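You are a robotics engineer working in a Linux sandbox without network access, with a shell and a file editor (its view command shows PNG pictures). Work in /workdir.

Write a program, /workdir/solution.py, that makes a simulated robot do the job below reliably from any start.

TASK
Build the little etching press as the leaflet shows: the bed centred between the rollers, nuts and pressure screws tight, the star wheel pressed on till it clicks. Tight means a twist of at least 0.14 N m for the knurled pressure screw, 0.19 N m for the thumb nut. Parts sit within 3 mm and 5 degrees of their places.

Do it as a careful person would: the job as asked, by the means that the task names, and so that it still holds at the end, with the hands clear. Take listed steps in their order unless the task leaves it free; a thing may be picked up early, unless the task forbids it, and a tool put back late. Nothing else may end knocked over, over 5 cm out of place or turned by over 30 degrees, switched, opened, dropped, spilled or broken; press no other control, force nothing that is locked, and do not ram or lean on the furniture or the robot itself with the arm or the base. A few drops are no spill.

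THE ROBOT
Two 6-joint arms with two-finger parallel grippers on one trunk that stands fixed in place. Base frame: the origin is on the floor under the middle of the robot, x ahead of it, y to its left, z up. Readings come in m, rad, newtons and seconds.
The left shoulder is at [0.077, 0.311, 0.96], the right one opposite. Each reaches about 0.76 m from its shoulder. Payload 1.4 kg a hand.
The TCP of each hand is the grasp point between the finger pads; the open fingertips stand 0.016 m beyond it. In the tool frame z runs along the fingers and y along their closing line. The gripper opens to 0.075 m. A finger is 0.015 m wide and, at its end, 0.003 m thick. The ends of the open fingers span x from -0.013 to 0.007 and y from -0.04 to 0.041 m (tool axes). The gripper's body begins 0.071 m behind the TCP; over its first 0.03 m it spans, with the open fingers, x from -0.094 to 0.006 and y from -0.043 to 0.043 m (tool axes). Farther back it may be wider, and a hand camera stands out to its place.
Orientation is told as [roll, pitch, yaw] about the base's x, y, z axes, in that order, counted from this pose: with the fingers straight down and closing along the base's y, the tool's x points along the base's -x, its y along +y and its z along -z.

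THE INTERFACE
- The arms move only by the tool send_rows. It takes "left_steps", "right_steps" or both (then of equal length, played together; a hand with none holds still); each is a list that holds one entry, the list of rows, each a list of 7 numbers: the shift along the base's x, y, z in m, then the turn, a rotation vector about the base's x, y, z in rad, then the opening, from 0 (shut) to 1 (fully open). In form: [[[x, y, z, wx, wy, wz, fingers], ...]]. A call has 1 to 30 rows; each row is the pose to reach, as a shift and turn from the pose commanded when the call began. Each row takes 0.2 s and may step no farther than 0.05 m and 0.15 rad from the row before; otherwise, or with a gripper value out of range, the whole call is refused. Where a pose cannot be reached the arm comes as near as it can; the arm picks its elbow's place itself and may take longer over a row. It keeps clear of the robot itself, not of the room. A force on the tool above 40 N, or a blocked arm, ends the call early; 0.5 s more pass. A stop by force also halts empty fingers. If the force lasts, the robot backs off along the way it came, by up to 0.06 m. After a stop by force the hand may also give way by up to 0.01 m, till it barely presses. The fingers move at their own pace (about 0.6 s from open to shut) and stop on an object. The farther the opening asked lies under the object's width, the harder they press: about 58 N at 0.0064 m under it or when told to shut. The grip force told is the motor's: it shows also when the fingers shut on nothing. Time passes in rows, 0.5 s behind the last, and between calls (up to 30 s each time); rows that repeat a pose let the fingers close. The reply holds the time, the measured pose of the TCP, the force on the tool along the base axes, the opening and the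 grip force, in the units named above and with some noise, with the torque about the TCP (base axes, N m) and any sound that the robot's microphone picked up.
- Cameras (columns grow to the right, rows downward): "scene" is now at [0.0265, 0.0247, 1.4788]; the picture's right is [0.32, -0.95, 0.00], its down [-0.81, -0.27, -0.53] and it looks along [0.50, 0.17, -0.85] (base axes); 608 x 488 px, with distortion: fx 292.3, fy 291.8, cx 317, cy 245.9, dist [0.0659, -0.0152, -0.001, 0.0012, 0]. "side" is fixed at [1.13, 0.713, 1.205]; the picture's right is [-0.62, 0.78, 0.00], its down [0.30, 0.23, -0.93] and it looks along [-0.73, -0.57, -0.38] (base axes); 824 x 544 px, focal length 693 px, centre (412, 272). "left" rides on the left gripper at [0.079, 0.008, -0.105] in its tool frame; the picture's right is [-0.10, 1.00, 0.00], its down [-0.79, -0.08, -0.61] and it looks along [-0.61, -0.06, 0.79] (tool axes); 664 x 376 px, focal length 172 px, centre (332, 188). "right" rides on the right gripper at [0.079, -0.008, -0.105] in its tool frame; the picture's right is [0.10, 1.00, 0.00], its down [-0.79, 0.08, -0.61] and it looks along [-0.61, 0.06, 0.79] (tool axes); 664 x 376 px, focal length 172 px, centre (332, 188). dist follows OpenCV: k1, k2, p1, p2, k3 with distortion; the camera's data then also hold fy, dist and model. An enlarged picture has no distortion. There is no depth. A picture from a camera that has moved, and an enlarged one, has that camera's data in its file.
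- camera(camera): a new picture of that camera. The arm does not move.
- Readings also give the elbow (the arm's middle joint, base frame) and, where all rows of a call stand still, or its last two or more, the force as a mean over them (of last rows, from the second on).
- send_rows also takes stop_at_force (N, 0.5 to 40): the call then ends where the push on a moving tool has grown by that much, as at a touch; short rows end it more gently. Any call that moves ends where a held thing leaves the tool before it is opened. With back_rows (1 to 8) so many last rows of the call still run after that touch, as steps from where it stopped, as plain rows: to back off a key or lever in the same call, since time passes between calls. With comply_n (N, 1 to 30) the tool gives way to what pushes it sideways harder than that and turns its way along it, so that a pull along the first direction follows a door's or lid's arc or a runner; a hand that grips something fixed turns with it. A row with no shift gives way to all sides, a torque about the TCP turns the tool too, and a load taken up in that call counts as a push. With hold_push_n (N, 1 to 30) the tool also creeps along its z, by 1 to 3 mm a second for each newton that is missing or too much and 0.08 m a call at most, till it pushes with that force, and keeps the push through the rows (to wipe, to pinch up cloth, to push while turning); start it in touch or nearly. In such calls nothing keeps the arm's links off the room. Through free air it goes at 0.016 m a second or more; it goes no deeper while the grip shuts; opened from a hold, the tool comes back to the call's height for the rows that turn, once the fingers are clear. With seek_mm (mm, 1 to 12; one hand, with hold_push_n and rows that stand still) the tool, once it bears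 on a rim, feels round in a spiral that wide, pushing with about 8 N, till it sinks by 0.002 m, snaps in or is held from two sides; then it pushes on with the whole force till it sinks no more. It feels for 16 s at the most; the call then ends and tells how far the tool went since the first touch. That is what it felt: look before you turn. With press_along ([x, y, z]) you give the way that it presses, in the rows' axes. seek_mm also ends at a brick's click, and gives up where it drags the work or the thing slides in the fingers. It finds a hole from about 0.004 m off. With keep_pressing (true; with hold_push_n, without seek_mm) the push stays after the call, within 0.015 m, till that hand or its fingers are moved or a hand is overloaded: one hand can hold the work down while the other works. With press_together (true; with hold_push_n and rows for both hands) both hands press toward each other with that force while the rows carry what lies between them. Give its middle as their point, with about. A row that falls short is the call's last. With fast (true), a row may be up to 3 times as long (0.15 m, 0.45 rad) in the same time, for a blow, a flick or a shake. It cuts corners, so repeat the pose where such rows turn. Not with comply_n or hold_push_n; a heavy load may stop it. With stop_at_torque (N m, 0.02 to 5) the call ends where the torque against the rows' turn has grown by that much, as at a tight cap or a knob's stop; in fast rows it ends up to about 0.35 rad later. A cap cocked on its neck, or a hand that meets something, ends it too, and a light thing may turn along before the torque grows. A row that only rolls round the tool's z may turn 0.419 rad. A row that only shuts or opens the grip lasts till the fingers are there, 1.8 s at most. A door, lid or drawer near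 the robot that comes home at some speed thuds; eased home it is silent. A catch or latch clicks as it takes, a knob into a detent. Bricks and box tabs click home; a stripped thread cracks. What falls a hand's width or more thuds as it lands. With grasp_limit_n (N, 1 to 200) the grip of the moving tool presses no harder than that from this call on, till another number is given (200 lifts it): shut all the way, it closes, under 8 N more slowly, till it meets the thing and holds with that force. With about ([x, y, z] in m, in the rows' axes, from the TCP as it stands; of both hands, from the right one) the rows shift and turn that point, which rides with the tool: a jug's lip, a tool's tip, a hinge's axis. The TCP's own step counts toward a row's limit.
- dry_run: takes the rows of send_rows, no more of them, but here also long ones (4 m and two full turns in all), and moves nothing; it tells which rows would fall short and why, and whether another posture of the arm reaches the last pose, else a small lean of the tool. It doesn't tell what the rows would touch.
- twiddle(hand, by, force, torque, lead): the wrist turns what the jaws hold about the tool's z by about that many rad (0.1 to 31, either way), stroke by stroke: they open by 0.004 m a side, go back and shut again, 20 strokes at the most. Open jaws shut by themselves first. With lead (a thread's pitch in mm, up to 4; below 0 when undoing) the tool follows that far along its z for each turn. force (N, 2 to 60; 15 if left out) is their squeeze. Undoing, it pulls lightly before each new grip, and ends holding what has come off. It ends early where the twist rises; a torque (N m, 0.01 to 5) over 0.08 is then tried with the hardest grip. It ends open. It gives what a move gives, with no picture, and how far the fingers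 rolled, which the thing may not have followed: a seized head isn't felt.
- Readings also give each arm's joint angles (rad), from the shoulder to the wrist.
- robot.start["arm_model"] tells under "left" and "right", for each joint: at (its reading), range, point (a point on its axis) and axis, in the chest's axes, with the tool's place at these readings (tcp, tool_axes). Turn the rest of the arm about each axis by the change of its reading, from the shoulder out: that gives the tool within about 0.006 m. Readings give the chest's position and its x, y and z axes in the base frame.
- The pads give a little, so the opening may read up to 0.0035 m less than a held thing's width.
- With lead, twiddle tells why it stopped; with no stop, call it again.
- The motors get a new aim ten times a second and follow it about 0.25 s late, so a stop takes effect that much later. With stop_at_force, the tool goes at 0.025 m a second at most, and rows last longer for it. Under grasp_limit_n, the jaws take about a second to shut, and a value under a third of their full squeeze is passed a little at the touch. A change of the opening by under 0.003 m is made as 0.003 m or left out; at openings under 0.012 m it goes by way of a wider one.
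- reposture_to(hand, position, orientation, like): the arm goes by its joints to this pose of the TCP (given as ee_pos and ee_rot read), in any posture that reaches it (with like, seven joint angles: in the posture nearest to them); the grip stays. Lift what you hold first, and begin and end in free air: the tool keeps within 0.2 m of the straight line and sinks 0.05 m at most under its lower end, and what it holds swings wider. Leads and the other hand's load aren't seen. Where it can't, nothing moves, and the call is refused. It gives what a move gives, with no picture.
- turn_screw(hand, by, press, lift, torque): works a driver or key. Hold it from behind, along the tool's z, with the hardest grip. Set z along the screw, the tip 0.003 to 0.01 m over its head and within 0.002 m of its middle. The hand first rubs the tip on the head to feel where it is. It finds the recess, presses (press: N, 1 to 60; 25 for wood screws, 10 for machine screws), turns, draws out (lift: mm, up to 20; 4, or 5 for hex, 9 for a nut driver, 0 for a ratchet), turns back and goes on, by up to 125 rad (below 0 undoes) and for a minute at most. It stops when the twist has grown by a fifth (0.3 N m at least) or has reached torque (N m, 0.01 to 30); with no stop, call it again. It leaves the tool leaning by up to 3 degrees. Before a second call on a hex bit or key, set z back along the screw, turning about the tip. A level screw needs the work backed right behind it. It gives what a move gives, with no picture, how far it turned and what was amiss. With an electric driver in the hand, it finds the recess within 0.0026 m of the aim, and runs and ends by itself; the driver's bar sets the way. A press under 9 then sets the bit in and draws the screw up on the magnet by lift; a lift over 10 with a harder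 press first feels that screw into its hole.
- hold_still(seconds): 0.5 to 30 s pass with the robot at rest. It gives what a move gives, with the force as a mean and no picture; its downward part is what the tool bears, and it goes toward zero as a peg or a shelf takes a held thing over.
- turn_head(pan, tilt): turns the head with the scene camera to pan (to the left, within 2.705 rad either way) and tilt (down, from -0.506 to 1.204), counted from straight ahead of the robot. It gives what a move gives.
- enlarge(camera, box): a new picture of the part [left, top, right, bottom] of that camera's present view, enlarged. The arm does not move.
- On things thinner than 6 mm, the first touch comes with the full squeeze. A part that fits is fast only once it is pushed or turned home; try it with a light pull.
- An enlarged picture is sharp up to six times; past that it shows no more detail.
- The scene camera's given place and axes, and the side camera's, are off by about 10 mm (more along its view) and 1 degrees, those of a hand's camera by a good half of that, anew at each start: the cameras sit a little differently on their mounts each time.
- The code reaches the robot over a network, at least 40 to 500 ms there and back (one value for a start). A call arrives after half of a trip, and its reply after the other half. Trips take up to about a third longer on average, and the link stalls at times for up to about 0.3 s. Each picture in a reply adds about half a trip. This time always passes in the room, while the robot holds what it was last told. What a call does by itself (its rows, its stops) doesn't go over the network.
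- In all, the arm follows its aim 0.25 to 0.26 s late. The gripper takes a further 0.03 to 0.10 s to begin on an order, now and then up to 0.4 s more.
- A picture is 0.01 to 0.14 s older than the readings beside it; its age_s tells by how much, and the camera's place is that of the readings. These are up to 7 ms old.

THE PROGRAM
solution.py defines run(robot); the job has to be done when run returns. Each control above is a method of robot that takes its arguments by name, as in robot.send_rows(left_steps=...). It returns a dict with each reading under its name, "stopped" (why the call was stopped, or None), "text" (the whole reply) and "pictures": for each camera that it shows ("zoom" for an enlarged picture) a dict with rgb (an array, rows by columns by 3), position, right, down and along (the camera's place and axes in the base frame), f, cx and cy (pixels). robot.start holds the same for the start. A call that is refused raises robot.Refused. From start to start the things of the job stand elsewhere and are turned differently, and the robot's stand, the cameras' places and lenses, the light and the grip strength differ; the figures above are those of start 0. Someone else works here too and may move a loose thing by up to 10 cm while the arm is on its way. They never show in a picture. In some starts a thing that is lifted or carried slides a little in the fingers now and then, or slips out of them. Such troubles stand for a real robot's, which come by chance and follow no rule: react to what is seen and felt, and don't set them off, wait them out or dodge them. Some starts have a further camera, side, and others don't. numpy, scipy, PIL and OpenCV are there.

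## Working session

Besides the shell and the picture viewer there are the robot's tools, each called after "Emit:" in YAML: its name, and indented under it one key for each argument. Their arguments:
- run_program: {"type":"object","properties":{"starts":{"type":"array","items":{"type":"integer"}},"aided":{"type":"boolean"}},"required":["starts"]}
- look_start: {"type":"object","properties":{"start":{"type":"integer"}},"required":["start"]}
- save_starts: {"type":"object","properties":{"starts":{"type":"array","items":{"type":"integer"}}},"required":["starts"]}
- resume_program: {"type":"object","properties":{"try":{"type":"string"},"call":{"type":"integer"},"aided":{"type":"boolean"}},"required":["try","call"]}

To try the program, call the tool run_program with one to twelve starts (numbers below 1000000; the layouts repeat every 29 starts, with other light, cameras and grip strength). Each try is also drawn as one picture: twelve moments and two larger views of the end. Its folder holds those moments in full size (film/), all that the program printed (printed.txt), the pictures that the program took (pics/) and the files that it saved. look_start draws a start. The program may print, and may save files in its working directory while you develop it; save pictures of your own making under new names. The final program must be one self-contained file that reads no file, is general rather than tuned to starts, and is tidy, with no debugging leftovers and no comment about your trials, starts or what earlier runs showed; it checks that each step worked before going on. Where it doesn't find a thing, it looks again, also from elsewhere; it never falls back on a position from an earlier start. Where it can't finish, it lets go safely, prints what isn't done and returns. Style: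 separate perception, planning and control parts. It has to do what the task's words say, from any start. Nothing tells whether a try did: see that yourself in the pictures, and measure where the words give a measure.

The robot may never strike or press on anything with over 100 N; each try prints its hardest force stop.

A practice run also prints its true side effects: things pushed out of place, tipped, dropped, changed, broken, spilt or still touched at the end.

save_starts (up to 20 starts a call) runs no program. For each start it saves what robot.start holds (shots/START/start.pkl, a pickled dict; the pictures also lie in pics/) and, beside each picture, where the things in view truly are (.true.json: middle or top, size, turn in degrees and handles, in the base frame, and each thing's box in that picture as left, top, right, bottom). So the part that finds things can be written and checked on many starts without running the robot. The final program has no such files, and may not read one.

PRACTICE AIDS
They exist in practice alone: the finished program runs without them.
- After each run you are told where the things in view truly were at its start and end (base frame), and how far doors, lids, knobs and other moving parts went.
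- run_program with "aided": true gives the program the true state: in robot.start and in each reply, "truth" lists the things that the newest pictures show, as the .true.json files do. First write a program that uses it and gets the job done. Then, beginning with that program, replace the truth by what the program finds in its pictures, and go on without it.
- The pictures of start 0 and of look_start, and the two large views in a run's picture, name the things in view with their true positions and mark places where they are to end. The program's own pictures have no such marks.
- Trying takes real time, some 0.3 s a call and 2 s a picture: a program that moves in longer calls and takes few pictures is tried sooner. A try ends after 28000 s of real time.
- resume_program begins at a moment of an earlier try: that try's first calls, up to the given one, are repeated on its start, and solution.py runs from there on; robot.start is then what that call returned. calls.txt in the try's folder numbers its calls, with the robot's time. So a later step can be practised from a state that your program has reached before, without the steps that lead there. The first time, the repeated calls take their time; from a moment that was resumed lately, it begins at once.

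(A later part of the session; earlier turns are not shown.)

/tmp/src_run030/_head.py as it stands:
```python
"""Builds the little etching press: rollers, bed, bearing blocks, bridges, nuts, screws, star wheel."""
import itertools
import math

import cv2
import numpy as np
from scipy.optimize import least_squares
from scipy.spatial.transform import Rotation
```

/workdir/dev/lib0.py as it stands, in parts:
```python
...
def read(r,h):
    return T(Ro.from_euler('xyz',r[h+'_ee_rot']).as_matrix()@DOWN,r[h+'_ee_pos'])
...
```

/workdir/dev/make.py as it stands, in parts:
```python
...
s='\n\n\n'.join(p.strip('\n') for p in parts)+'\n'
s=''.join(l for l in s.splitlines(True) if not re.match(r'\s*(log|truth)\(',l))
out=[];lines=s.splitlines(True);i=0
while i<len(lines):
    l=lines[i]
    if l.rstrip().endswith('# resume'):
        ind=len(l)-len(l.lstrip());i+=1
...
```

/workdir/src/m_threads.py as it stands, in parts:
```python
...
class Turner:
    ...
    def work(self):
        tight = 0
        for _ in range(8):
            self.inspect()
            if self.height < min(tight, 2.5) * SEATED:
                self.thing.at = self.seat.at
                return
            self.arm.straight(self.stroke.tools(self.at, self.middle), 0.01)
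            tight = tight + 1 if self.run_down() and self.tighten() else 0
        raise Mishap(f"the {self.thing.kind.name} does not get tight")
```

```bash
cd /workdir; python - <<'E'
p='src/m_threads.py';s=open(p).read()
a="""        tight = 0
        for _ in range(8):"""
assert s.count(a)==1
open(p,'w').write(s.replace(a,a.replace('range(8)','range(12)')))
E
cd dev; python make.py /workdir/solution.py; cp /workdir/solution.py final_062.py; diff final_060.py final_062.py; cd ..; grep -nE "open\(|import |print\(|truth|log\(" solution.py; cat src/_head.py src/o_job.py src/n_wheel.py
```

```text
undefined set()
2838 lines; long: []
2589c2589
<         for _ in range(8):
---
>         for _ in range(12):
2:import contextlib
3:import itertools
4:import math
6:import cv2
7:import numpy as np
8:from scipy.spatial.transform import Rotation
588:            self._tones[blur] = np.log(smooth + 30)
932:    red, green, blue = np.log((cv2.GaussianBlur(rgb, (0, 0), 0.8) + 5.0) / (table_colour + 5.0)).transpose(2, 0, 1)
2691:            print("the star wheel is seen to be home, but no click was heard")
2804:                print(f"trouble: {mishap}")
2836:            print(f"stopped: {mishap}")
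2838:    print("not done: " + ", ".join(left) if left else "the press is built")
"""Builds the little etching press: rollers, bed, bearing blocks, bridges, nuts, screws, star wheel."""
import contextlib
import itertools
import math

import cv2
import numpy as np
from scipy.spatial.transform import Rotation
# ======================================================================================
# The job: the leaflet, step by step
# ======================================================================================
TRIES_A_STEP = 8


class Builder:
    """Fills the leaflet's seats in their order, and looks again after whatever goes amiss."""

    def __init__(self, robot):
        self.worker = Worker(robot)
        self.bench = self.worker.bench
        self.done, self.home, self.troubles = [], None, (Mishap, robot.Refused, ValueError)

    def holder(self):
        return next((arm for arm in self.worker.arms.values() if arm.held), None)

    def put_aside(self, arm):
        spot = aside_spot(self.bench, arm.chain, arm.held, inverse(arm.grip), arm.width)
        self.worker.set_down(arm, spot)

    def make_room(self):
        """Brings out the parts that the press will hem in, with the stand slid aside meanwhile if need be."""
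        worker, bench = self.worker, self.bench
        for kind in SMALL_PARTS:
            seats, later = SEATS_OF[kind], foreseen(bench, kind, self.home)
            for thing in bench.loose(kind):
                if hemmed_in(later, worker.chains, thing):
                    log('HEMMED', kind.name, thing.at[:2, 3])
                    slide_stand(worker, roomier_stand(bench, worker.chains, thing))
                    transfer = thing in bench.things and (staging_transfer(bench, worker.chains, seats, [thing], later)
                                                          or righting_transfer(bench, worker.chains, seats, [thing]))
                    if not transfer:
                        raise Mishap(f"no hand gets at the {kind.name}")
                    worker.set_down(worker.take(transfer), transfer.spot)
        if apart(bench.stand, self.home)[0] > 0.03:
            slide_stand(worker, self.home)

    def seek(self, seats):
        """Looks for a lost part: first in the seats that it was meant for, then all over the table."""
        bench, kind = self.bench, seats[0].kind
        for seat in seats + [RIGHT_SCREW] * (seats == [LEFT_SCREW]):
            if kind in bench.lacking() and seat.upright and not bench.occupant(seat):
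                self.worker.park_both()
                at = self.worker.look_into(seat)
                if at is not None:
                    bench.things.append(Thing(kind, at, True) if seat in seats else Thing(kind, bench.stand @ at))
        if kind in bench.lacking():
            self.worker.search()

    def fetch(self, seats):
        """Takes a part for one of the seats in hand, moving it first if need be; returns the arm and the seat."""
        worker, bench, kind = self.worker, self.bench, seats[0].kind
        arm = self.holder()
        if arm:
            relay = [RIGHT_SCREW] * (seats == [LEFT_SCREW] and arm.hand == "right")
            seat = worker.sees_grip(arm) and (easiest_seat(bench, arm, seats) or easiest_seat(bench, arm, relay))
            if seat in seats:
                return arm, seat
            if seat:
                put_on_thread(worker, arm, seat, for_good=False)
            else:
                self.put_aside(arm)
        if not bench.loose(kind):
            raise Mishap(f"no {kind.name} is in sight")
        for _ in range(6):
            transfer = next_transfer(bench, worker.chains, seats) or clearing_transfer(bench, worker.chains, seats)
            if transfer is None:
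                self.make_room()
                break
            arm = worker.take(transfer)
            if transfer.seat in seats:
                return arm, transfer.seat
            if transfer.seat:
                put_on_thread(worker, arm, transfer.seat, for_good=False)
            else:
                worker.set_down(arm, transfer.spot)
        raise Mishap(f"no hand can bring a {kind.name} to its place")

    def advance(self, seats):
        """Fills one of the seats, or finishes the one that was begun."""
        worker, kind = self.worker, seats[0].kind
        self.seek(seats)
        seat = next((seat for seat in seats if self.bench.occupant(seat)), None)
        if seat is None:
            arm, seat = self.fetch(seats)
            fit = put_on_thread if kind in THREADS else press_wheel_on if kind is WHEEL else Worker.set_in
            fit(worker, arm, seat)
        elif kind not in THREADS:
            worker.true_up(None, self.bench.occupant(seat), seat)
        if kind in THREADS:
            Turner(worker, self.bench.occupant(seat), seat).work()
        self.done.append(seat)
        log('DONE', kind.name, seat.at[:2, 3] * 1000)

    def centre_bed(self):
        self.worker.park_both()
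        self.worker.true_up(None, self.bench.occupant(BED_SEAT), BED_SEAT)

    def persist(self, action):
        """Does something, and again after a new look at the bench if it goes amiss."""
        for tried in range(TRIES_A_STEP):
            try:
                if tried:
                    self.worker.recover()
                return action()
            except self.troubles as mishap:
                log('MISHAP', mishap, '' if isinstance(mishap, Mishap) else __import__('traceback').format_exc())
                log(snapshot(self, 'mishap'))
                print(f"trouble: {mishap}")
        raise Mishap("too many tries")

    def open_seats(self, seats):
        return [seat for seat in seats if seat not in self.done]

    def build(self):
        if not self.bench.things:  # resume
            self.worker.prepare()
            log(compare(self.bench))
            self.worker.search()
            self.home = self.bench.stand
            log(snapshot(self, 'room'))
        if not self.done:  # resume
            with contextlib.suppress(Mishap):
                self.persist(self.make_room)
        for seats in LEAFLET:
            if LEFT_SCREW in self.open_seats(seats):
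                self.persist(self.centre_bed)
            while self.open_seats(seats):
                log(snapshot(self, str(len(self.done))))
                self.persist(lambda: self.advance(self.open_seats(seats)))
        self.persist(self.centre_bed)

    def withdraw(self):
        """Leaves the hands empty and clear of the work."""
        if self.holder():
            self.put_aside(self.holder())
        self.worker.park_both()


def run(robot):
    builder = Builder(robot)
    for action in (builder.build, builder.withdraw):
        try:
            action()
        except builder.troubles as mishap:
            print(f"stopped: {mishap}")
    left = [seat.kind.name for seats in LEAFLET for seat in builder.open_seats(seats)]
    print("not done: " + ", ".join(left) if left else "the press is built")
# ======================================================================================
# Control: pushing. One hand pushes the star wheel on while the other holds the stand from the far side.
# ======================================================================================
WHEEL_PUSHES = (6, 12, 18, 24, 29, 34, 38, 42)
STAND_FRICTION, FLEX_A_NEWTON = 9, 0.0002


def clicks(arm):
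    return "click" in arm.heard or "snap" in arm.heard


def lean_on_stand(worker, arm):
    """Brings the shut fingers to the stand's side; returns the tool's pose there, or None if that can't be."""
    tool, out = brace(worker.bench, arm.chain), side_of(arm.hand) * worker.bench.stand[:3, 1]
    if tool is not None:
        worker.move(arm, arm.chain.joints(moved(tool, 0.035 * out)), 0.002)
        arm.straight(moved(tool, 0.008 * out), 0.01)
        arm.settle(moved(tool, 0.008 * out), FINGERTIP, slackness((2, 3, 2), (5, 5, 5)), 2)
        arm.press(moved(tool, -0.002 * out), FINGERTIP, -2 * out, 5)
        log('brace', (apply(inverse(worker.bench.stand), apply(arm.tool, FINGERTIP)) * 1000).round(1), arm.force, tool[:3, 2])
    return tool


def slide_stand(worker, goal):
    """Slides the stand sideways to a pose, bit by bit and with no more force than that takes."""
    stand = worker.bench.stand
    way = apply(inverse(stand), goal[:3, 3])[1]
    if abs(way) < 0.005:
        return
    arm, along = worker.arms["left" if way < 0 else "right"], np.sign(way) * stand[:3, 1]
    worker.park_both()
    tool, force, gone = lean_on_stand(worker, arm), 5, 0.0
    if tool is None:
        raise Mishap("no hand can slide the stand")
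    while gone - FLEX_A_NEWTON * force < abs(way) - 0.002 and force < 30:
        arm.press(moved(tool, (gone + 0.005) * along), FINGERTIP, force * along)
        step = (apply(arm.tool, FINGERTIP) - apply(tool, FINGERTIP)) @ along - gone
        gone, force = gone + step, force + 1.5 * (step < 0.003) - 1.0 * (step > 0.008)
        log('slide', force, (apply(inverse(stand), apply(arm.tool, FINGERTIP)) * 1000).round(1), arm.force)
    gone -= FLEX_A_NEWTON * force
    arm.press(moved(tool, gone * along), FINGERTIP, np.zeros(3))
    arm.straight(moved(tool, (gone - 0.035) * along), 0.012)
    worker.calibration.doubt_stand([0.005, 0.005, 0, 0.04], moved(stand, gone * along))
    worker.look_round()
    log('slid', way, (pose_twist(inverse(stand) @ worker.bench.stand) * 1000).round(1))


def enter_wheel(worker, arm, seat, turn):
    """Slips the held wheel over the end of the shaft; returns the stand's pose as seen from there."""
    stand = worker.seen_stand(arm)
    for aside in worker.asides(arm):
        out = stand[:3, :3] @ seat.out
        stand = worker.line_up(arm, seat, turn, stand, aside - out * (aside @ out))
        truth(worker, arm, seat, 'before')
        goal = moved(arm.tool, (seat.entry - 0.007 - worker.height(arm, seat, stand)) * out)
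        for force in (0, 3):
            arm.press(goal, arm.grip[:3, 3], -force * out, 4)
            log('enter', force, rel(arm, seat, turn, stand), arm.force)
        stand = worker.sight(arm, seat, stand)
        log('seen', rel(arm, seat, turn, stand))
        truth(worker, arm, seat, 'entered')
        if worker.height(arm, seat, stand) < seat.entry - 0.004:
            return stand
        worker.draw_back(arm, seat, stand)
    raise Mishap("the star wheel does not find the shaft")


def push_wheel(arm, other, home, brace_tool, out):
    """Pushes harder and harder, with the other hand taking up the force; tells whether the wheel clicked."""
    point, clicked = arm.grip[:3, 3], clicks(arm)
    for force in WHEEL_PUSHES:
        if brace_tool is not None and force > STAND_FRICTION:
            other.press(brace_tool, FINGERTIP, (force - STAND_FRICTION) * out)
        ran = arm.press(home, point, -force * out, 4, hold=2)
        log('push', force, (pose_twist(inverse(home @ arm.grip) @ arm.tool @ arm.grip) * 1000).round(1), arm.force, other.force, arm.heard)
        clicked = clicked or clicks(arm) or clicks(other)
        if clicked or not ran:
            break
    arm.press(home, point, -STAND_FRICTION * out)
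    if brace_tool is not None:
        other.press(brace_tool, FINGERTIP, np.zeros(3))
    arm.press(home, point, np.zeros(3))
    return clicked


def press_wheel_on(worker, arm, seat):
    """Pushes the held wheel onto the shaft until it clicks."""
    other, turn = arm.other, worker.bring(arm, seat)
    brace_tool = lean_on_stand(worker, other)
    out = worker.bench.stand[:3, :3] @ seat.out
    try:
        stand = enter_wheel(worker, arm, seat, turn)
        for _ in range(3):
            if push_wheel(arm, other, stand @ seat.at @ turn @ inverse(arm.grip), brace_tool, out):
                break
            stand = worker.sight(arm, seat, worker.seen_stand(arm))
        else:
            if worker.height(arm, seat, stand) > 0.002:
                worker.draw_back(arm, seat, stand)
                raise Mishap("the star wheel does not click")
            print("the star wheel is seen to be home, but no click was heard")
    finally:
        if brace_tool is not None:
            other.straight(moved(brace_tool, -0.035 * out), 0.012)
    thing = worker.release(arm, 0.035 * out)
    thing.at, thing.fitted = seat.at, True
    truth(worker, arm, seat, 'released')
```

```bash
cd /workdir; cat src/l_worker.py src/k_arm.py
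```

```text
# ======================================================================================
# Control: taking parts and seating them
# ======================================================================================
class Mishap(Exception):
    """A move that did not work out."""


ENTRY_GAP, SUNK, HARDEST_GRIP = 0.0035, 0.0035, 200
LEANS = (0, -0.6, 0.6, -1, 1)
SEATED_PLAY = variances([0.002] * 3, [0.02] * 3)
PICK_SLACK = slackness((1, 1, 1), (2, 2, 2))
WEIGHTS = {DRIVE_ROLLER: 2.6, PRESSURE_ROLLER: 2.6, BED: 1.5}


class Worker:
    """The robot's two arms and its eyes at the bench."""

    def __init__(self, robot):
        self.calibration = Calibration(robot.start)
        self.bench = Bench(self.calibration)
        self.eyes = Eyes(robot, self.calibration, self.bench)
        self.arms = {hand: Arm(robot, hand, self.calibration) for hand in HANDS}
        left, right = self.arms.values()
        left.other, right.other = right, left
        left.anchor_both()

    @property
    def chains(self):
        return {hand: arm.chain for hand, arm in self.arms.items()}

    def move(self, arm, goal, opening=None, spare=0.0):
        """Goes to a posture, over the things on the table."""
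        balls = hand_balls(arm.hand, max(arm.width, opening or 0))
        if arm.held:
            balls = np.concatenate([balls, solid_balls(placed_solids(arm.held.kind, arm.grip))])
        climbs = (0.6, 0.4, 0.2, 0) if arm.held and arm.held.kind in (BLOCK, NUT) else (0,)
        path = self.bench.room().route(arm.chain, arm.q, goal, balls + [0, 0, 0, spare], climbs)
        if not arm.glide(path, opening=opening):
            raise Mishap(f"the {arm.hand} arm was stopped on its way: {arm.stopped}")

    def park(self, arm):
        if np.abs(arm.q - parked(arm.chain)).max() > 0.15:
            self.move(arm, parked(arm.chain))

    def park_both(self):
        for arm in self.arms.values():
            self.park(arm)

    def travel(self, arm, goal, opening=None, spare=0.0):
        """Moves one arm to the work once the other is out of the way."""
        self.park(arm.other)
        self.move(arm, goal, opening, spare)

    def prepare(self):
        """Finds the stand, learns the errors of arms and cameras from views of it, and finds the parts."""
        bench, eyes = self.bench, self.eyes
        for arm in self.arms.values():
            arm.glide(densified(arm.chain, [arm.q, parked(arm.chain)], 0.01))
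        eyes.turn_head(0.1, 1.0)
        if not eyes.find_stand():
            raise Mishap("the stand is not in sight")
        for arm in self.arms.values():
            views = viewpoints(arm.chain, self.calibration.mount(arm.hand), bench.room(),
                               apply(bench.stand, STAND.middle), (0.27, 0.33), bench.table + 0.21)
            for q, opening in zip(varied(views, arm.q, 6), (0.075, 0.055, 0.035, 0.02, 0.045, 0.075)):
                self.travel(arm, q, opening, 0.015)
                eyes.track_fingers(arm)
                eyes.track_stand(eyes.shot_of(arm, STAND, bench.stand, 0.02))
            self.park(arm)
        self.calibration.pin_stand()
        self.look_round()

    def look_round(self):
        """With the arms out of sight, brings the bench up to date from the head."""
        eyes = self.eyes
        self.park_both()
        if eyes.follow_stand(None) is None and not eyes.find_stand_again():
            raise Mishap("the stand is not in sight")
        shots = eyes.overview()
        eyes.drop_moved(shots)
        eyes.add_missing(None, shots)
        eyes.add_carriers()
        self.bench.note_ground()

    def face(self, arm, target):
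        """Brings the camera of an empty hand to where it has a good view of a point; tells whether it could."""
        q = None if arm.held else lookout(self.bench, arm.chain, self.calibration.mount(arm.hand), target)
        if q is not None:
            self.travel(arm, q, FULL_OPENING, 0.01)
        return q is not None

    def look_into(self, seat):
        """Looks from the head and from the hands for a lost part in a seat; gives its pose on the stand, or None."""
        for arm in (None, *self.arms.values()):
            if arm is None or self.face(arm, apply(self.bench.stand @ seat.at, seat.kind.bounds[-1] * EZ)):
                height = self.eyes.in_seat(arm, seat)
                if height is not None:
                    return moved(seat.at, height * seat.out)
        return None

    def search(self):
        """Looks with the hands' cameras for the parts that are lacking, first behind the stand."""
        bench = self.bench
        targets = [apply(bench.stand, point) for point in ((0.17, 0, 0), (0.1, 0.14, 0), (0.1, -0.14, 0))]
        targets += [(x, y, bench.table) for x, y in ((0.55, -0.3), (0.55, 0.35), (0.33, -0.1), (0.33, 0.2))]
        square = np.array(list(itertools.product((-0.12, 0.12), (-0.12, 0.12), [0])))
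        for target, arm in itertools.product(np.array(targets), self.arms.values()):
            if not bench.lacking():
                break
            if self.face(arm, target):
                self.eyes.add_missing(arm, [self.eyes.shot(arm, target + square)])

    def recover(self):
        """After a mishap: lets go of what is not truly held, draws the hands away and looks again."""
        for arm in self.arms.values():
            if arm.held:
                arm.set_fingers(0.0)
            if arm.held and arm.width < 0.004:
                self.bench.things.remove(arm.held)
                arm.held, arm.load = None, (np.zeros(3), 0.0)
            if arm.tool[2, 3] < self.bench.table + 0.25:
                arm.set_fingers(0.0 if arm.held else max(arm.width + RELEASE_SPARE, 0.03))
                arm.straight(arm.chain.tool(raised(arm.chain, arm.q, arm.tool[2, 3] + 0.03)), 0.01, free=False)
        self.look_round()

    def sees_grip(self, arm):
        return self.eyes.in_hand(arm, self.eyes.shot_of(arm, arm.held.kind, arm.tool @ arm.grip))

    def blind_to(self, arm, thing):
        """Whether other things stand between a hand's camera and a loose part."""
        room = self.bench.room([thing])
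        sight = np.linspace(apply(arm.tool, SIGHT_LINE[0]), apply(thing.at, thing.kind.spot), 30)[:-3]
        return room.blinds(arm.tool) or thing.kind.radius < 0.03 and room.gap(sight, 0.0) < 0

    def take(self, transfer):
        """Picks up a loose part; returns the arm that holds it."""
        arm, thing, grasp, kind = self.arms[transfer.hand], transfer.thing, transfer.grasp, transfer.thing.kind
        log('TRANSFER', kind.name, transfer.hand, transfer.worth, 'makeshift' * transfer.makeshift, None if transfer.spot is None else transfer.spot[:2, 3], 'tilt', math.acos(-transfer.grasp[2, 2]) / DEG)
        planned = thing.at @ grasp
        self.travel(arm, arm.chain.joints(moved(planned, PICK_HOVER * EZ)), transfer.opening)
        for height in (0.022, 0.0, 0.0):
            blind = self.blind_to(arm, thing)
            confirmed = (blind or height == 0) and self.eyes.confirm(arm, thing)
            if not (confirmed or blind or self.eyes.relocate(arm, thing)):
                self.bench.things.remove(thing)
                raise Mishap(f"the {kind.name} is not where it was")
            grasp = min(thing.alike @ grasp, key=lambda g: apart(thing.at @ g, planned)[1])
            goal = moved(thing.at @ grasp, height * EZ)
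            if apart(goal, planned)[1] > 0.25:
                raise Mishap(f"the {kind.name} does not lie as it seemed to")
            if apart(goal, arm.tool)[0] > 0.004:
                arm.straight(goal, 0.01)
            arm.settle(goal, PINCH, PICK_SLACK, 4 if height == 0 else 0)
            log('take',height,(pose_twist(inverse(goal)@arm.tool)*1000).round(1),arm.force)
        if norm(apply(goal, PINCH) - apply(arm.tool, PINCH)) > 0.006:
            raise Mishap(f"the hand does not get to the {kind.name}")
        arm.set_fingers(0.0, grasp_limit_n=HARDEST_GRIP)
        log('width',arm.width,arm.force)
        least, most = (0.004, 0.04) if transfer.makeshift else (kind.width - 0.005, kind.width + 0.003)
        if not least < arm.width < most:
            raise Mishap(f"the fingers missed the {kind.name}")
        arm.held, arm.grip, thing.carried = thing, inverse(arm.tool) @ thing.at, True
        arm.load = apply(arm.grip, kind.middle), WEIGHTS.get(kind, 0.0)
        goal = moved(arm.tool, PICK_HOVER * EZ)
        arm.straight(goal, 0.01)
        log('lifted',(pose_twist(inverse(goal)@arm.tool)*1000).round(1),arm.force,arm.moment,(arm.q-arm.chain.joints(goal))*1000)
        if arm.width < 0.004 or not self.sees_grip(arm) and not transfer.makeshift:
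            raise Mishap(f"the {kind.name} is not in the hand")
        return arm

    def set_down(self, arm, spot):
        """Leaves the held part at a spot on the table."""
        kind = arm.held.kind
        goal = leaving_pose(self.bench.room(), arm.chain, spot, arm.held.alike @ inverse(arm.grip), arm.width)
        if goal is None:
            raise Mishap(f"the {kind.name} has slid in the fingers")
        self.travel(arm, arm.chain.joints(moved(goal, PICK_HOVER * EZ)))
        arm.straight(moved(goal, 0.006 * EZ), 0.01)
        arm.straight(moved(goal, -0.004 * EZ), 0.004, free=False)
        log('down',(pose_twist(inverse(goal)@arm.tool)*1000).round(1),arm.force)
        finger_under = abs(arm.tool[2, 1]) > 0.5
        thing = self.release(arm, PICK_HOVER * (-arm.tool[:3, 2] if finger_under else EZ))
        thing.at, thing.rest = spot, min(kind.rests, key=lambda rest: abs(rest.axes[2, 2] - spot[2, 2]) + rest.lift)
        if not (self.blind_to(arm, thing) or self.eyes.relocate(arm, thing, 0.02)):
            self.bench.things.remove(thing)
            raise Mishap(f"the {kind.name} did not stay where it was put")

    def seen_stand(self, arm):
        stand = self.eyes.follow_stand(arm)
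        if stand is None:
            raise Mishap("the stand is not where it was")
        return stand

    def sight(self, arm, seat, stand):
        """From one close picture the grip anew, and the stand's pose as it bears on the seat."""
        kind = seat.kind
        reach = np.maximum(np.abs(kind.bounds) * 1.3, 0.026) * np.sign(kind.bounds - kind.middle) * [1, 1, 0]
        around = apply(moved(stand @ seat.at, stand[:3, :3] @ seat.out * (seat.entry - 0.026)), reach)
        shot = self.eyes.shot(arm, np.concatenate([around, apply(arm.tool @ arm.grip, kind.bounds)]))
        if not self.eyes.in_hand(arm, shot):
            raise Mishap(f"the {kind.name} is not in the hand")
        shot.near[1] = kind.mesh.without_edges().at(inverse(self.calibration.mount(arm.hand)) @ arm.grip)
        seen = self.eyes.stand_nearby(shot, stand)
        if seen is None:
            return self.seen_stand(arm)
        return self.eyes.studs(shot, seen) if kind is NUT else seen

    def line_up(self, arm, seat, turn, stand, aside=np.zeros(3)):
        """Brings the held part to just before the seat's entry; returns the stand's pose as seen from there."""
        for _ in range(5):
            stand = self.sight(arm, seat, stand)
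            out, point = stand[:3, :3] @ seat.out, arm.grip[:3, 3]
            throat = moved(stand @ seat.at @ turn @ inverse(arm.grip), seat.throat * out + aside)
            before_it = seat.entry + ENTRY_GAP - seat.throat
            goal = arm.dipped(throat, point, -before_it) if seat.upright else moved(throat, before_it * out)
            log('line',rel(arm,seat,turn,stand,seat.entry+ENTRY_GAP))
            if not arm.reaches(goal):
                raise Mishap(f"the {seat.kind.name} has slid in the fingers")
            before = arm.tool
            if np.any(np.greater(apart(goal, arm.tool), (0.004, 0.15))):
                arm.straight(goal, 0.006 + 0.02 * apart(goal, arm.tool)[1])
            arm.settle(goal, point, slackness(*seat.slack, stand))
            log('  ->',rel(arm,seat,turn,stand,seat.entry+ENTRY_GAP))
            if norm(apply(before, point) - apply(arm.tool, point)) < 0.0025:
                break
        return stand

    def offset(self, arm, seat, stand):
        return (arm.tool @ arm.grip - stand @ seat.at)[:3, 3]

    def height(self, arm, seat, stand):
        """How far the held part is from its seat, along the way there."""
        return self.offset(arm, seat, stand) @ stand[:3, :3] @ seat.out

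    def depthward(self, arm):
        """The level direction along the hand camera's view, in which that measures worst."""
        return unit((arm.tool @ self.calibration.mount(arm.hand))[:3, 2] * [1, 1, 0])

    def asides(self, arm):
        """Shifts of the aim for one try after another."""
        deep = self.depthward(arm)
        return [(deep * far + np.cross(EZ, deep) * wide) / 1000 for far, wide in
                ((0, 0), (0, 0), (0, 0), (-0.9, 0), (0.9, 0), (0, 0.7), (0, -0.7), (-1.8, 0), (1.8, 0))]

    def bring(self, arm, seat):
        """Carries the held part to the seat's hover; returns the turn that it will sit in."""
        stand, turn = self.bench.stand, seating_turn(self.bench, arm.chain, seat, arm.grip)
        if turn is None:
            raise Mishap(f"the {seat.kind.name} has slid in the fingers")
        goal = moved(stand @ seat.at @ turn @ inverse(arm.grip), stand[:3, :3] @ seat.out * seat.hover)
        self.travel(arm, arm.chain.joints(goal))
        return turn

    def coax(self, arm, seat, stand, height):
        """Bears on the held part, straight down and to either side; tells whether it sank below a height."""
        for lean in LEANS:
            if self.height(arm, seat, stand) > height:
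                push = 3 * (lean * stand[:3, 0] - EZ)
                arm.press(moved(arm.tool, 0.0006 * push), arm.grip[:3, 3], push)
                log('coax', lean, self.height(arm, seat, stand) * 1000, arm.force)
        return self.height(arm, seat, stand) <= height

    def lower(self, arm, seat, turn, stand):
        """Lowers the held part in stages; tells whether it got as far as the hand can take it."""
        home, point = stand @ seat.at @ turn @ inverse(arm.grip), arm.grip[:3, 3]
        heights = np.arange(0, seat.fall + 0.011, 0.002)
        gaps_, _ = self.bench.room().clearance(arm.chain, arm.chain.joints(moved(home, heights[:, None] * EZ)),
                                               hand_balls(arm.hand, arm.width + RELEASE_SPARE))
        last = max(heights[gaps_ < 0.001] + 0.002, default=0)
        drop = self.height(arm, seat, stand) - seat.throat + SUNK + 0.002
        arm.press(arm.dipped(arm.tool, point, drop), point, np.zeros(3), 4)
        log('dip',rel(arm,seat,turn,stand),arm.force)
        if not self.coax(arm, seat, stand, seat.throat - SUNK):
            return False
        for height in list(np.arange(seat.throat - 0.014, last + 0.008, -0.03)) + [last + 0.003]:
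            arm.straight(moved(home, height * EZ), 0.005, free=False, stop_at_force=10)
            log('lower',height,rel(arm,seat,turn,stand),arm.force)
            if not self.coax(arm, seat, stand, min(height + 0.008, seat.throat - SUNK - 0.004)):
                return False
        if seat.kind is BED:
            arm.settle(arm.dipped(home, point, -0.003), point, slackness(*seat.slack, stand), 3)
            arm.press(arm.dipped(arm.tool, point, self.height(arm, seat, stand) + 0.001), point, np.zeros(3))
            log('bed',rel(arm,seat,turn,stand),arm.force)
        for force in (0, 2, 4):
            if self.height(arm, seat, stand) > last + 0.001:
                arm.press(moved(home, last * EZ), point, -force * EZ)
                log('press',force,rel(arm,seat,turn,stand),arm.force)
        x, y, z = apply(inverse(stand @ seat.at), apply(arm.tool, point))
        return z < max(last, seat.fall) + 0.006 and math.hypot(x, y) < 0.007 and arm.width > seat.kind.width - 0.005

    def draw_back(self, arm, seat, stand):
        """Takes the held part out of the seat again, to a little before its entry; tells whether it came."""
        out = stand[:3, :3] @ seat.out
        arm.straight(moved(arm.tool, (seat.entry + 0.007 - self.height(arm, seat, stand)) * out), 0.008, free=False)
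        log('drawn back', seat.kind.name, (self.height(arm, seat, stand) - seat.entry) * 1000)
        return self.height(arm, seat, stand) > seat.entry

    def release(self, arm, way):
        """Opens the fingers a little and draws the hand back by a shift."""
        thing, arm.held, arm.load = arm.held, None, (np.zeros(3), 0.0)
        thing.at, thing.carried, thing.rest = arm.tool @ arm.grip, False, thing.kind.rests[0]
        arm.follow([arm.q], free=False, hold=0)
        arm.set_fingers(max(arm.width, thing.kind.width * (thing.kind is WHEEL)) + RELEASE_SPARE + 0.001)
        arm.straight(moved(arm.tool, way), 0.012)
        return thing

    def set_in(self, arm, seat):
        """Lowers the held part into a seat where it rests by its weight."""
        turn = self.bring(arm, seat)
        stand = self.seen_stand(arm)
        for aside in self.asides(arm)[1:]:
            stand = self.line_up(arm, seat, turn, stand, aside)
            if self.lower(arm, seat, turn, stand):
                break
            self.draw_back(arm, seat, stand)
        else:
            raise Mishap(f"the {seat.kind.name} does not go in")
        thing = self.release(arm, seat.hover * EZ)
        thing.at, thing.fitted = seat.at, True
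        self.true_up(arm, thing, seat)

    def survey(self, arm, thing, seat):
        """Where a camera sees a fitted part and its seat; one that doesn't show counts as where it last was."""
        kind, stand = thing.kind, self.seen_stand(arm)
        home, slip = stand @ seat.at, 0.02 * (kind is BED)
        shot = self.eyes.shot_of(arm, kind, stand @ thing.at, 0.01 + slip / 2)
        at = self.eyes.closely(shot, kind.mesh, stand @ thing.at, SEATED_PLAY + variances([slip, 0, 0], [0] * 3),
                               shot.screen(self.bench, kind, home, [thing]), 0.012)
        if at is not None and kind is BED and arm is None:
            at = shot.slid_to(at, home[2, 3], 0.002)
        log('seated', None if at is None else (pose_twist(inverse(home) @ at) * 1000).round(1))
        if at is not None:
            thing.at = pose(seat.at[:3, :3], apply(inverse(stand), at[:3, 3]))
        return stand @ thing.at, home

    def true_up(self, arm, thing, seat):
        """While a part is seen to be off its seat, takes hold of it again and moves it there."""
        limits = [0.0015 if thing.kind is BED else 0.0035, 0.0035, 0.003]
        for _ in range(5):
            at, home = self.survey(arm, thing, seat)
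            if (np.abs(apply(inverse(home), at[:3, 3])) < limits).all():
                thing.at = seat.at
                return
            transfer = regrasp(self.bench, self.chains, thing, at)
            if transfer is None:
                break
            arm = self.arms[transfer.hand]
            self.travel(arm, arm.chain.joints(moved(at @ transfer.grasp, PICK_HOVER * EZ)), transfer.opening)
            at, home = self.survey(arm, thing, seat)
            arm.straight(at @ transfer.grasp, 0.01)
            arm.settle(at @ transfer.grasp, PINCH, PICK_SLACK)
            arm.set_fingers(0.0, grasp_limit_n=HARDEST_GRIP)
            for force in (0, 1, 2, 4, 6):
                at, home = self.survey(arm, thing, seat)
                way = home[:3, :3] @ (apply(inverse(home), at[:3, 3]) * ([-1, 0, 0] if thing.kind is BED else -1))
                if norm(way) < 0.5 * limits[0]:
                    break
                arm.press(moved(arm.tool, way), PINCH, force * unit(way))
            arm.follow([arm.q], free=False, hold=0)
            arm.set_fingers(transfer.opening)
            arm.straight(moved(arm.tool, PICK_HOVER * EZ), 0.012)
        raise Mishap(f"the {thing.kind.name} does not sit true")
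# ======================================================================================
# Control: one soft arm with friction in its joints
# ======================================================================================
STIFFNESS = np.array([80.0, 80.0, 80.0, 10.0, 10.0, 10.0])
FRICTION_LAG = np.array([0.006, 0.004, 0.006, 0.007, 0.01, 0.008])
LAG_BY_LEVER, SAG_BY_LEVER = np.array([0, 0.047, 0.022, 0.055, 0.08, 0]), np.array([0, 0.014, 0.013, 0.06, 0.1, 0])
HAND_CENTRE = np.array([-0.044, 0, -0.1])
DRAG = np.array([0, 0, 0, 0.13, 0.13, 0.13])
ROW_TIME, MOST_BIAS = 0.2, 0.02
SHOULDER_JOINT = np.eye(6)[1]
SCATTER = np.array([0.0025, 0.004, 0.0045, 0.0035, 0.0025, 0.002])
JOINT_SETS = [np.array(chosen) for chosen in itertools.product((False, True), repeat=6)][1:]


class Arm:
    """Follows postures. Each aim leads its posture by the joint's friction, by what the load bends it, and
    by the time (DRAG) that the wrist's joints trail the others."""

    def __init__(self, robot, hand, calibration):
        self.robot, self.hand, self.calibration = robot, hand, calibration
        self.bias, self.lead = np.zeros(6), np.zeros(6)
        self.load, self.held, self.grip = (np.zeros(3), 0.0), None, None
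        self.other, self.stopped = None, None
        self._read(robot.start)
        self.command, self.opening = read_pose(robot.start, hand), self.width

    def _read(self, reply):
        self.reply, self.q = reply, joint_angles(self.hand, read_pose(reply, self.hand))
        self.width, self.heard = reply[self.hand + "_gripper_width"], str(reply.get("heard", ""))
        self.force, self.moment = (np.array(reply[self.hand + key]) for key in ("_contact_force", "_moment"))

    @property
    def chain(self):
        return self.calibration.chain(self.hand)

    @property
    def tool(self):
        return self.chain.tool(self.q)

    def reaches(self, tool):
        return self.chain.margin(self.chain.joints(tool)) > 0

    def _play(self, poses, openings, **options):
        """Sends commanded poses as rows; tells whether all of them ran."""
        rows, last = [], self.command
        for m, opening in zip(poses, openings):
            distance, angle = apart(last, m)
            count = int(max(distance / 0.049, angle / 0.147) / (3 if options.get("fast") else 1)) + 1
            rows += [(step, opening) for step in between(last, m, np.arange(1, count + 1) / count)]
            last = m
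        for first in range(0, len(rows), 30):
            batch, origin = rows[first:first + 30], self.command
            steps = [np.r_[m[:3, 3] - origin[:3, 3], rotvec(m[:3, :3] @ origin[:3, :3].T),
                           np.clip(opening / FULL_OPENING, 0, 1)].tolist() for m, opening in batch]
            self._read(self.robot.send_rows(**{self.hand + "_steps": [steps]}, **options))
            self.command, self.opening = batch[-1]
            self.stopped = self.reply["stopped"] or ("out of reach" if "out of reach" in self.reply["text"] else None)
            if self.stopped:
                self.anchor_both()
                return False
        return True

    def anchor_both(self):
        """A stop leaves both arms' commanded poses unknown, so the poses that they are in are commanded anew."""
        reply = self.reply
        for arm in (self, self.other):
            arm._read(reply)
            arm.command, heard = read_pose(reply, arm.hand), arm.heard
            place, turn, joints = (reply[arm.hand + key] for key in ("_ee_pos", "_ee_rot", "_joint angles"))
            with contextlib.suppress(self.robot.Refused):
                reply = self.robot.reposture_to(hand=arm.hand, position=place, orientation=turn, like=joints)
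            arm._read(reply)
            arm.heard += heard

    def bend(self, q, point, force, moment=(0, 0, 0)):
        """How far the aims must lead for the tool to exert this force at a point of its own, and this moment."""
        return self.chain.jacobian(q, point).T @ np.r_[force, moment] / STIFFNESS

    def follow(self, postures, opening=None, lead=0.0, free=True, hold=1, **options):
        """Goes through the postures, one a row. lead is added to the aims; free means that nothing is touched."""
        postures = within_limits(np.array(list(postures) + [postures[-1]] * hold))
        ways, way, anchor = [], np.zeros(6), self.q
        for q in postures:
            going = np.abs(q - anchor) > 0.0012
            way, anchor = np.where(going, np.sign(q - anchor), way), np.where(going, q, anchor)
            ways.append(way)
        point, weight = self.load
        levers = np.array([self.chain.jacobian(q, HAND_CENTRE)[2] for q in postures])
        sag = SAG_BY_LEVER * levers + np.array([self.bend(q, point, weight * EZ) for q in postures])
        lag = (FRICTION_LAG + LAG_BY_LEVER * np.abs(levers)) * np.array(ways)
        lead = np.concatenate([lead, np.repeat(lead[-1:], hold, 0)]) if np.ndim(lead) == 2 else lead
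        speeds = np.zeros_like(postures)
        speeds[:-1] = (postures[1:] - np.r_[[self.q], postures[:-2]][:len(postures) - 1]) / (2 * ROW_TIME)
        aims = within_limits(postures + self.bias + lag + DRAG * speeds + sag + lead)
        opening, self.lead = self.opening if opening is None else opening, np.broadcast_to(lead, aims.shape)[-1]
        ran = self._play(tool_pose(self.hand, aims), np.broadcast_to(opening, len(aims)), **options)
        if ran and free and "leant on" not in self.reply["text"] and self.chain.margin(postures[-1]) > 0.1:
            lesson = np.clip(postures[-1] - self.q, -0.012, 0.012) * np.abs(way)
            self.bias = np.clip(self.bias + (0.35 if len(postures) < 9 else 0.15) * lesson, -MOST_BIAS, MOST_BIAS)
        return ran

    def glide(self, path, pace=0.04, **options):
        """Goes along a path at up to pace metres a row, easing in and out."""
        path = np.array(path)
        run = path_lengths(self.chain, path)
        count = int(run[-1] / pace) + 3
        speeds = np.minimum(np.minimum(np.arange(1, count + 1) / 2, np.arange(count, 0, -1) / 4), 1)
        while speeds.sum() * pace < run[-1]:
            speeds = np.insert(speeds, np.argmax(speeds), 1)
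        return self.follow(resampled(path, run, run[-1] * np.cumsum(speeds) / speeds.sum()), **options)

    def straight(self, goal, pace=0.015, **options):
        return self.glide(self.chain.joints(between(self.tool, goal, np.linspace(0, 1, 9))), pace, **options)

    def press(self, goal, point, force, rows=3, **options):
        """Goes the short way to a tool pose and bears on what is there with a force at a point of the tool."""
        shares = np.arange(1, rows + 1)[:, None] / rows
        q = self.chain.joints(goal)
        lead = self.lead + shares * (self.bend(q, point, force) - self.lead)
        return self.follow(self.q + shares * (q - self.q), lead=lead, free=False, **options)

    def dipped(self, tool, point, drop):
        """The tool pose after the shoulder alone has let a point of the tool sink: the steadiest way down."""
        q = self.chain.joints(tool)
        return self.chain.tool(q - SHOULDER_JOINT * drop / self.chain.jacobian(q, point)[2, 1])

    def nudge(self, goal, point, slack):
        """One correction toward a tool pose by those joints that help more than their scatter harms.

        slack tells how much each of the point's shifts and the tool's turns matters; false if none helps."""
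        now = self.tool
        error = slack @ np.r_[apply(goal, point) - apply(now, point), rotvec(goal[:3, :3] @ now[:3, :3].T)]
        slopes = slack @ self.chain.jacobian(self.q, point)
        best = max(error @ error, 1.0) * 0.9, None
        for chosen in JOINT_SETS:
            some, step = slopes[:, chosen], np.zeros(6)
            step[chosen] = np.linalg.solve(some.T @ some + np.eye(chosen.sum()) / 0.05 ** 2, some.T @ error)
            cost = ((error - slopes @ step) ** 2).sum() + 0.5 * ((some * SCATTER[chosen]) ** 2).sum()
            if cost < best[0] and np.abs(step[chosen]).min() > 0.0013:
                best = cost, step
        if error @ error < 1 or best[1] is None:
            return False
        self.follow([self.q + 0.6 * best[1], self.q + best[1]])
        return True

    def settle(self, goal, point, slack, tries=5):
        for _ in range(tries):
            if not self.nudge(goal, point, slack):
                break

    def set_fingers(self, opening, **options):
        """Moves the fingers while the joints rest."""
        rows = int(abs(opening - self.width) / 0.02) + 2
        return self.follow([self.q] * rows, opening, free=False, hold=0, **options)


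def slackness(shifts, turns_, axes=np.eye(3)):
    """Weights for nudge from the errors (mm, degrees) that may stay along and about the axes."""
    sizes = np.r_[np.array(shifts) / 1000, np.array(turns_) * DEG]
    return np.kron(np.eye(2), axes[:3, :3].T) / sizes[:, None]
```

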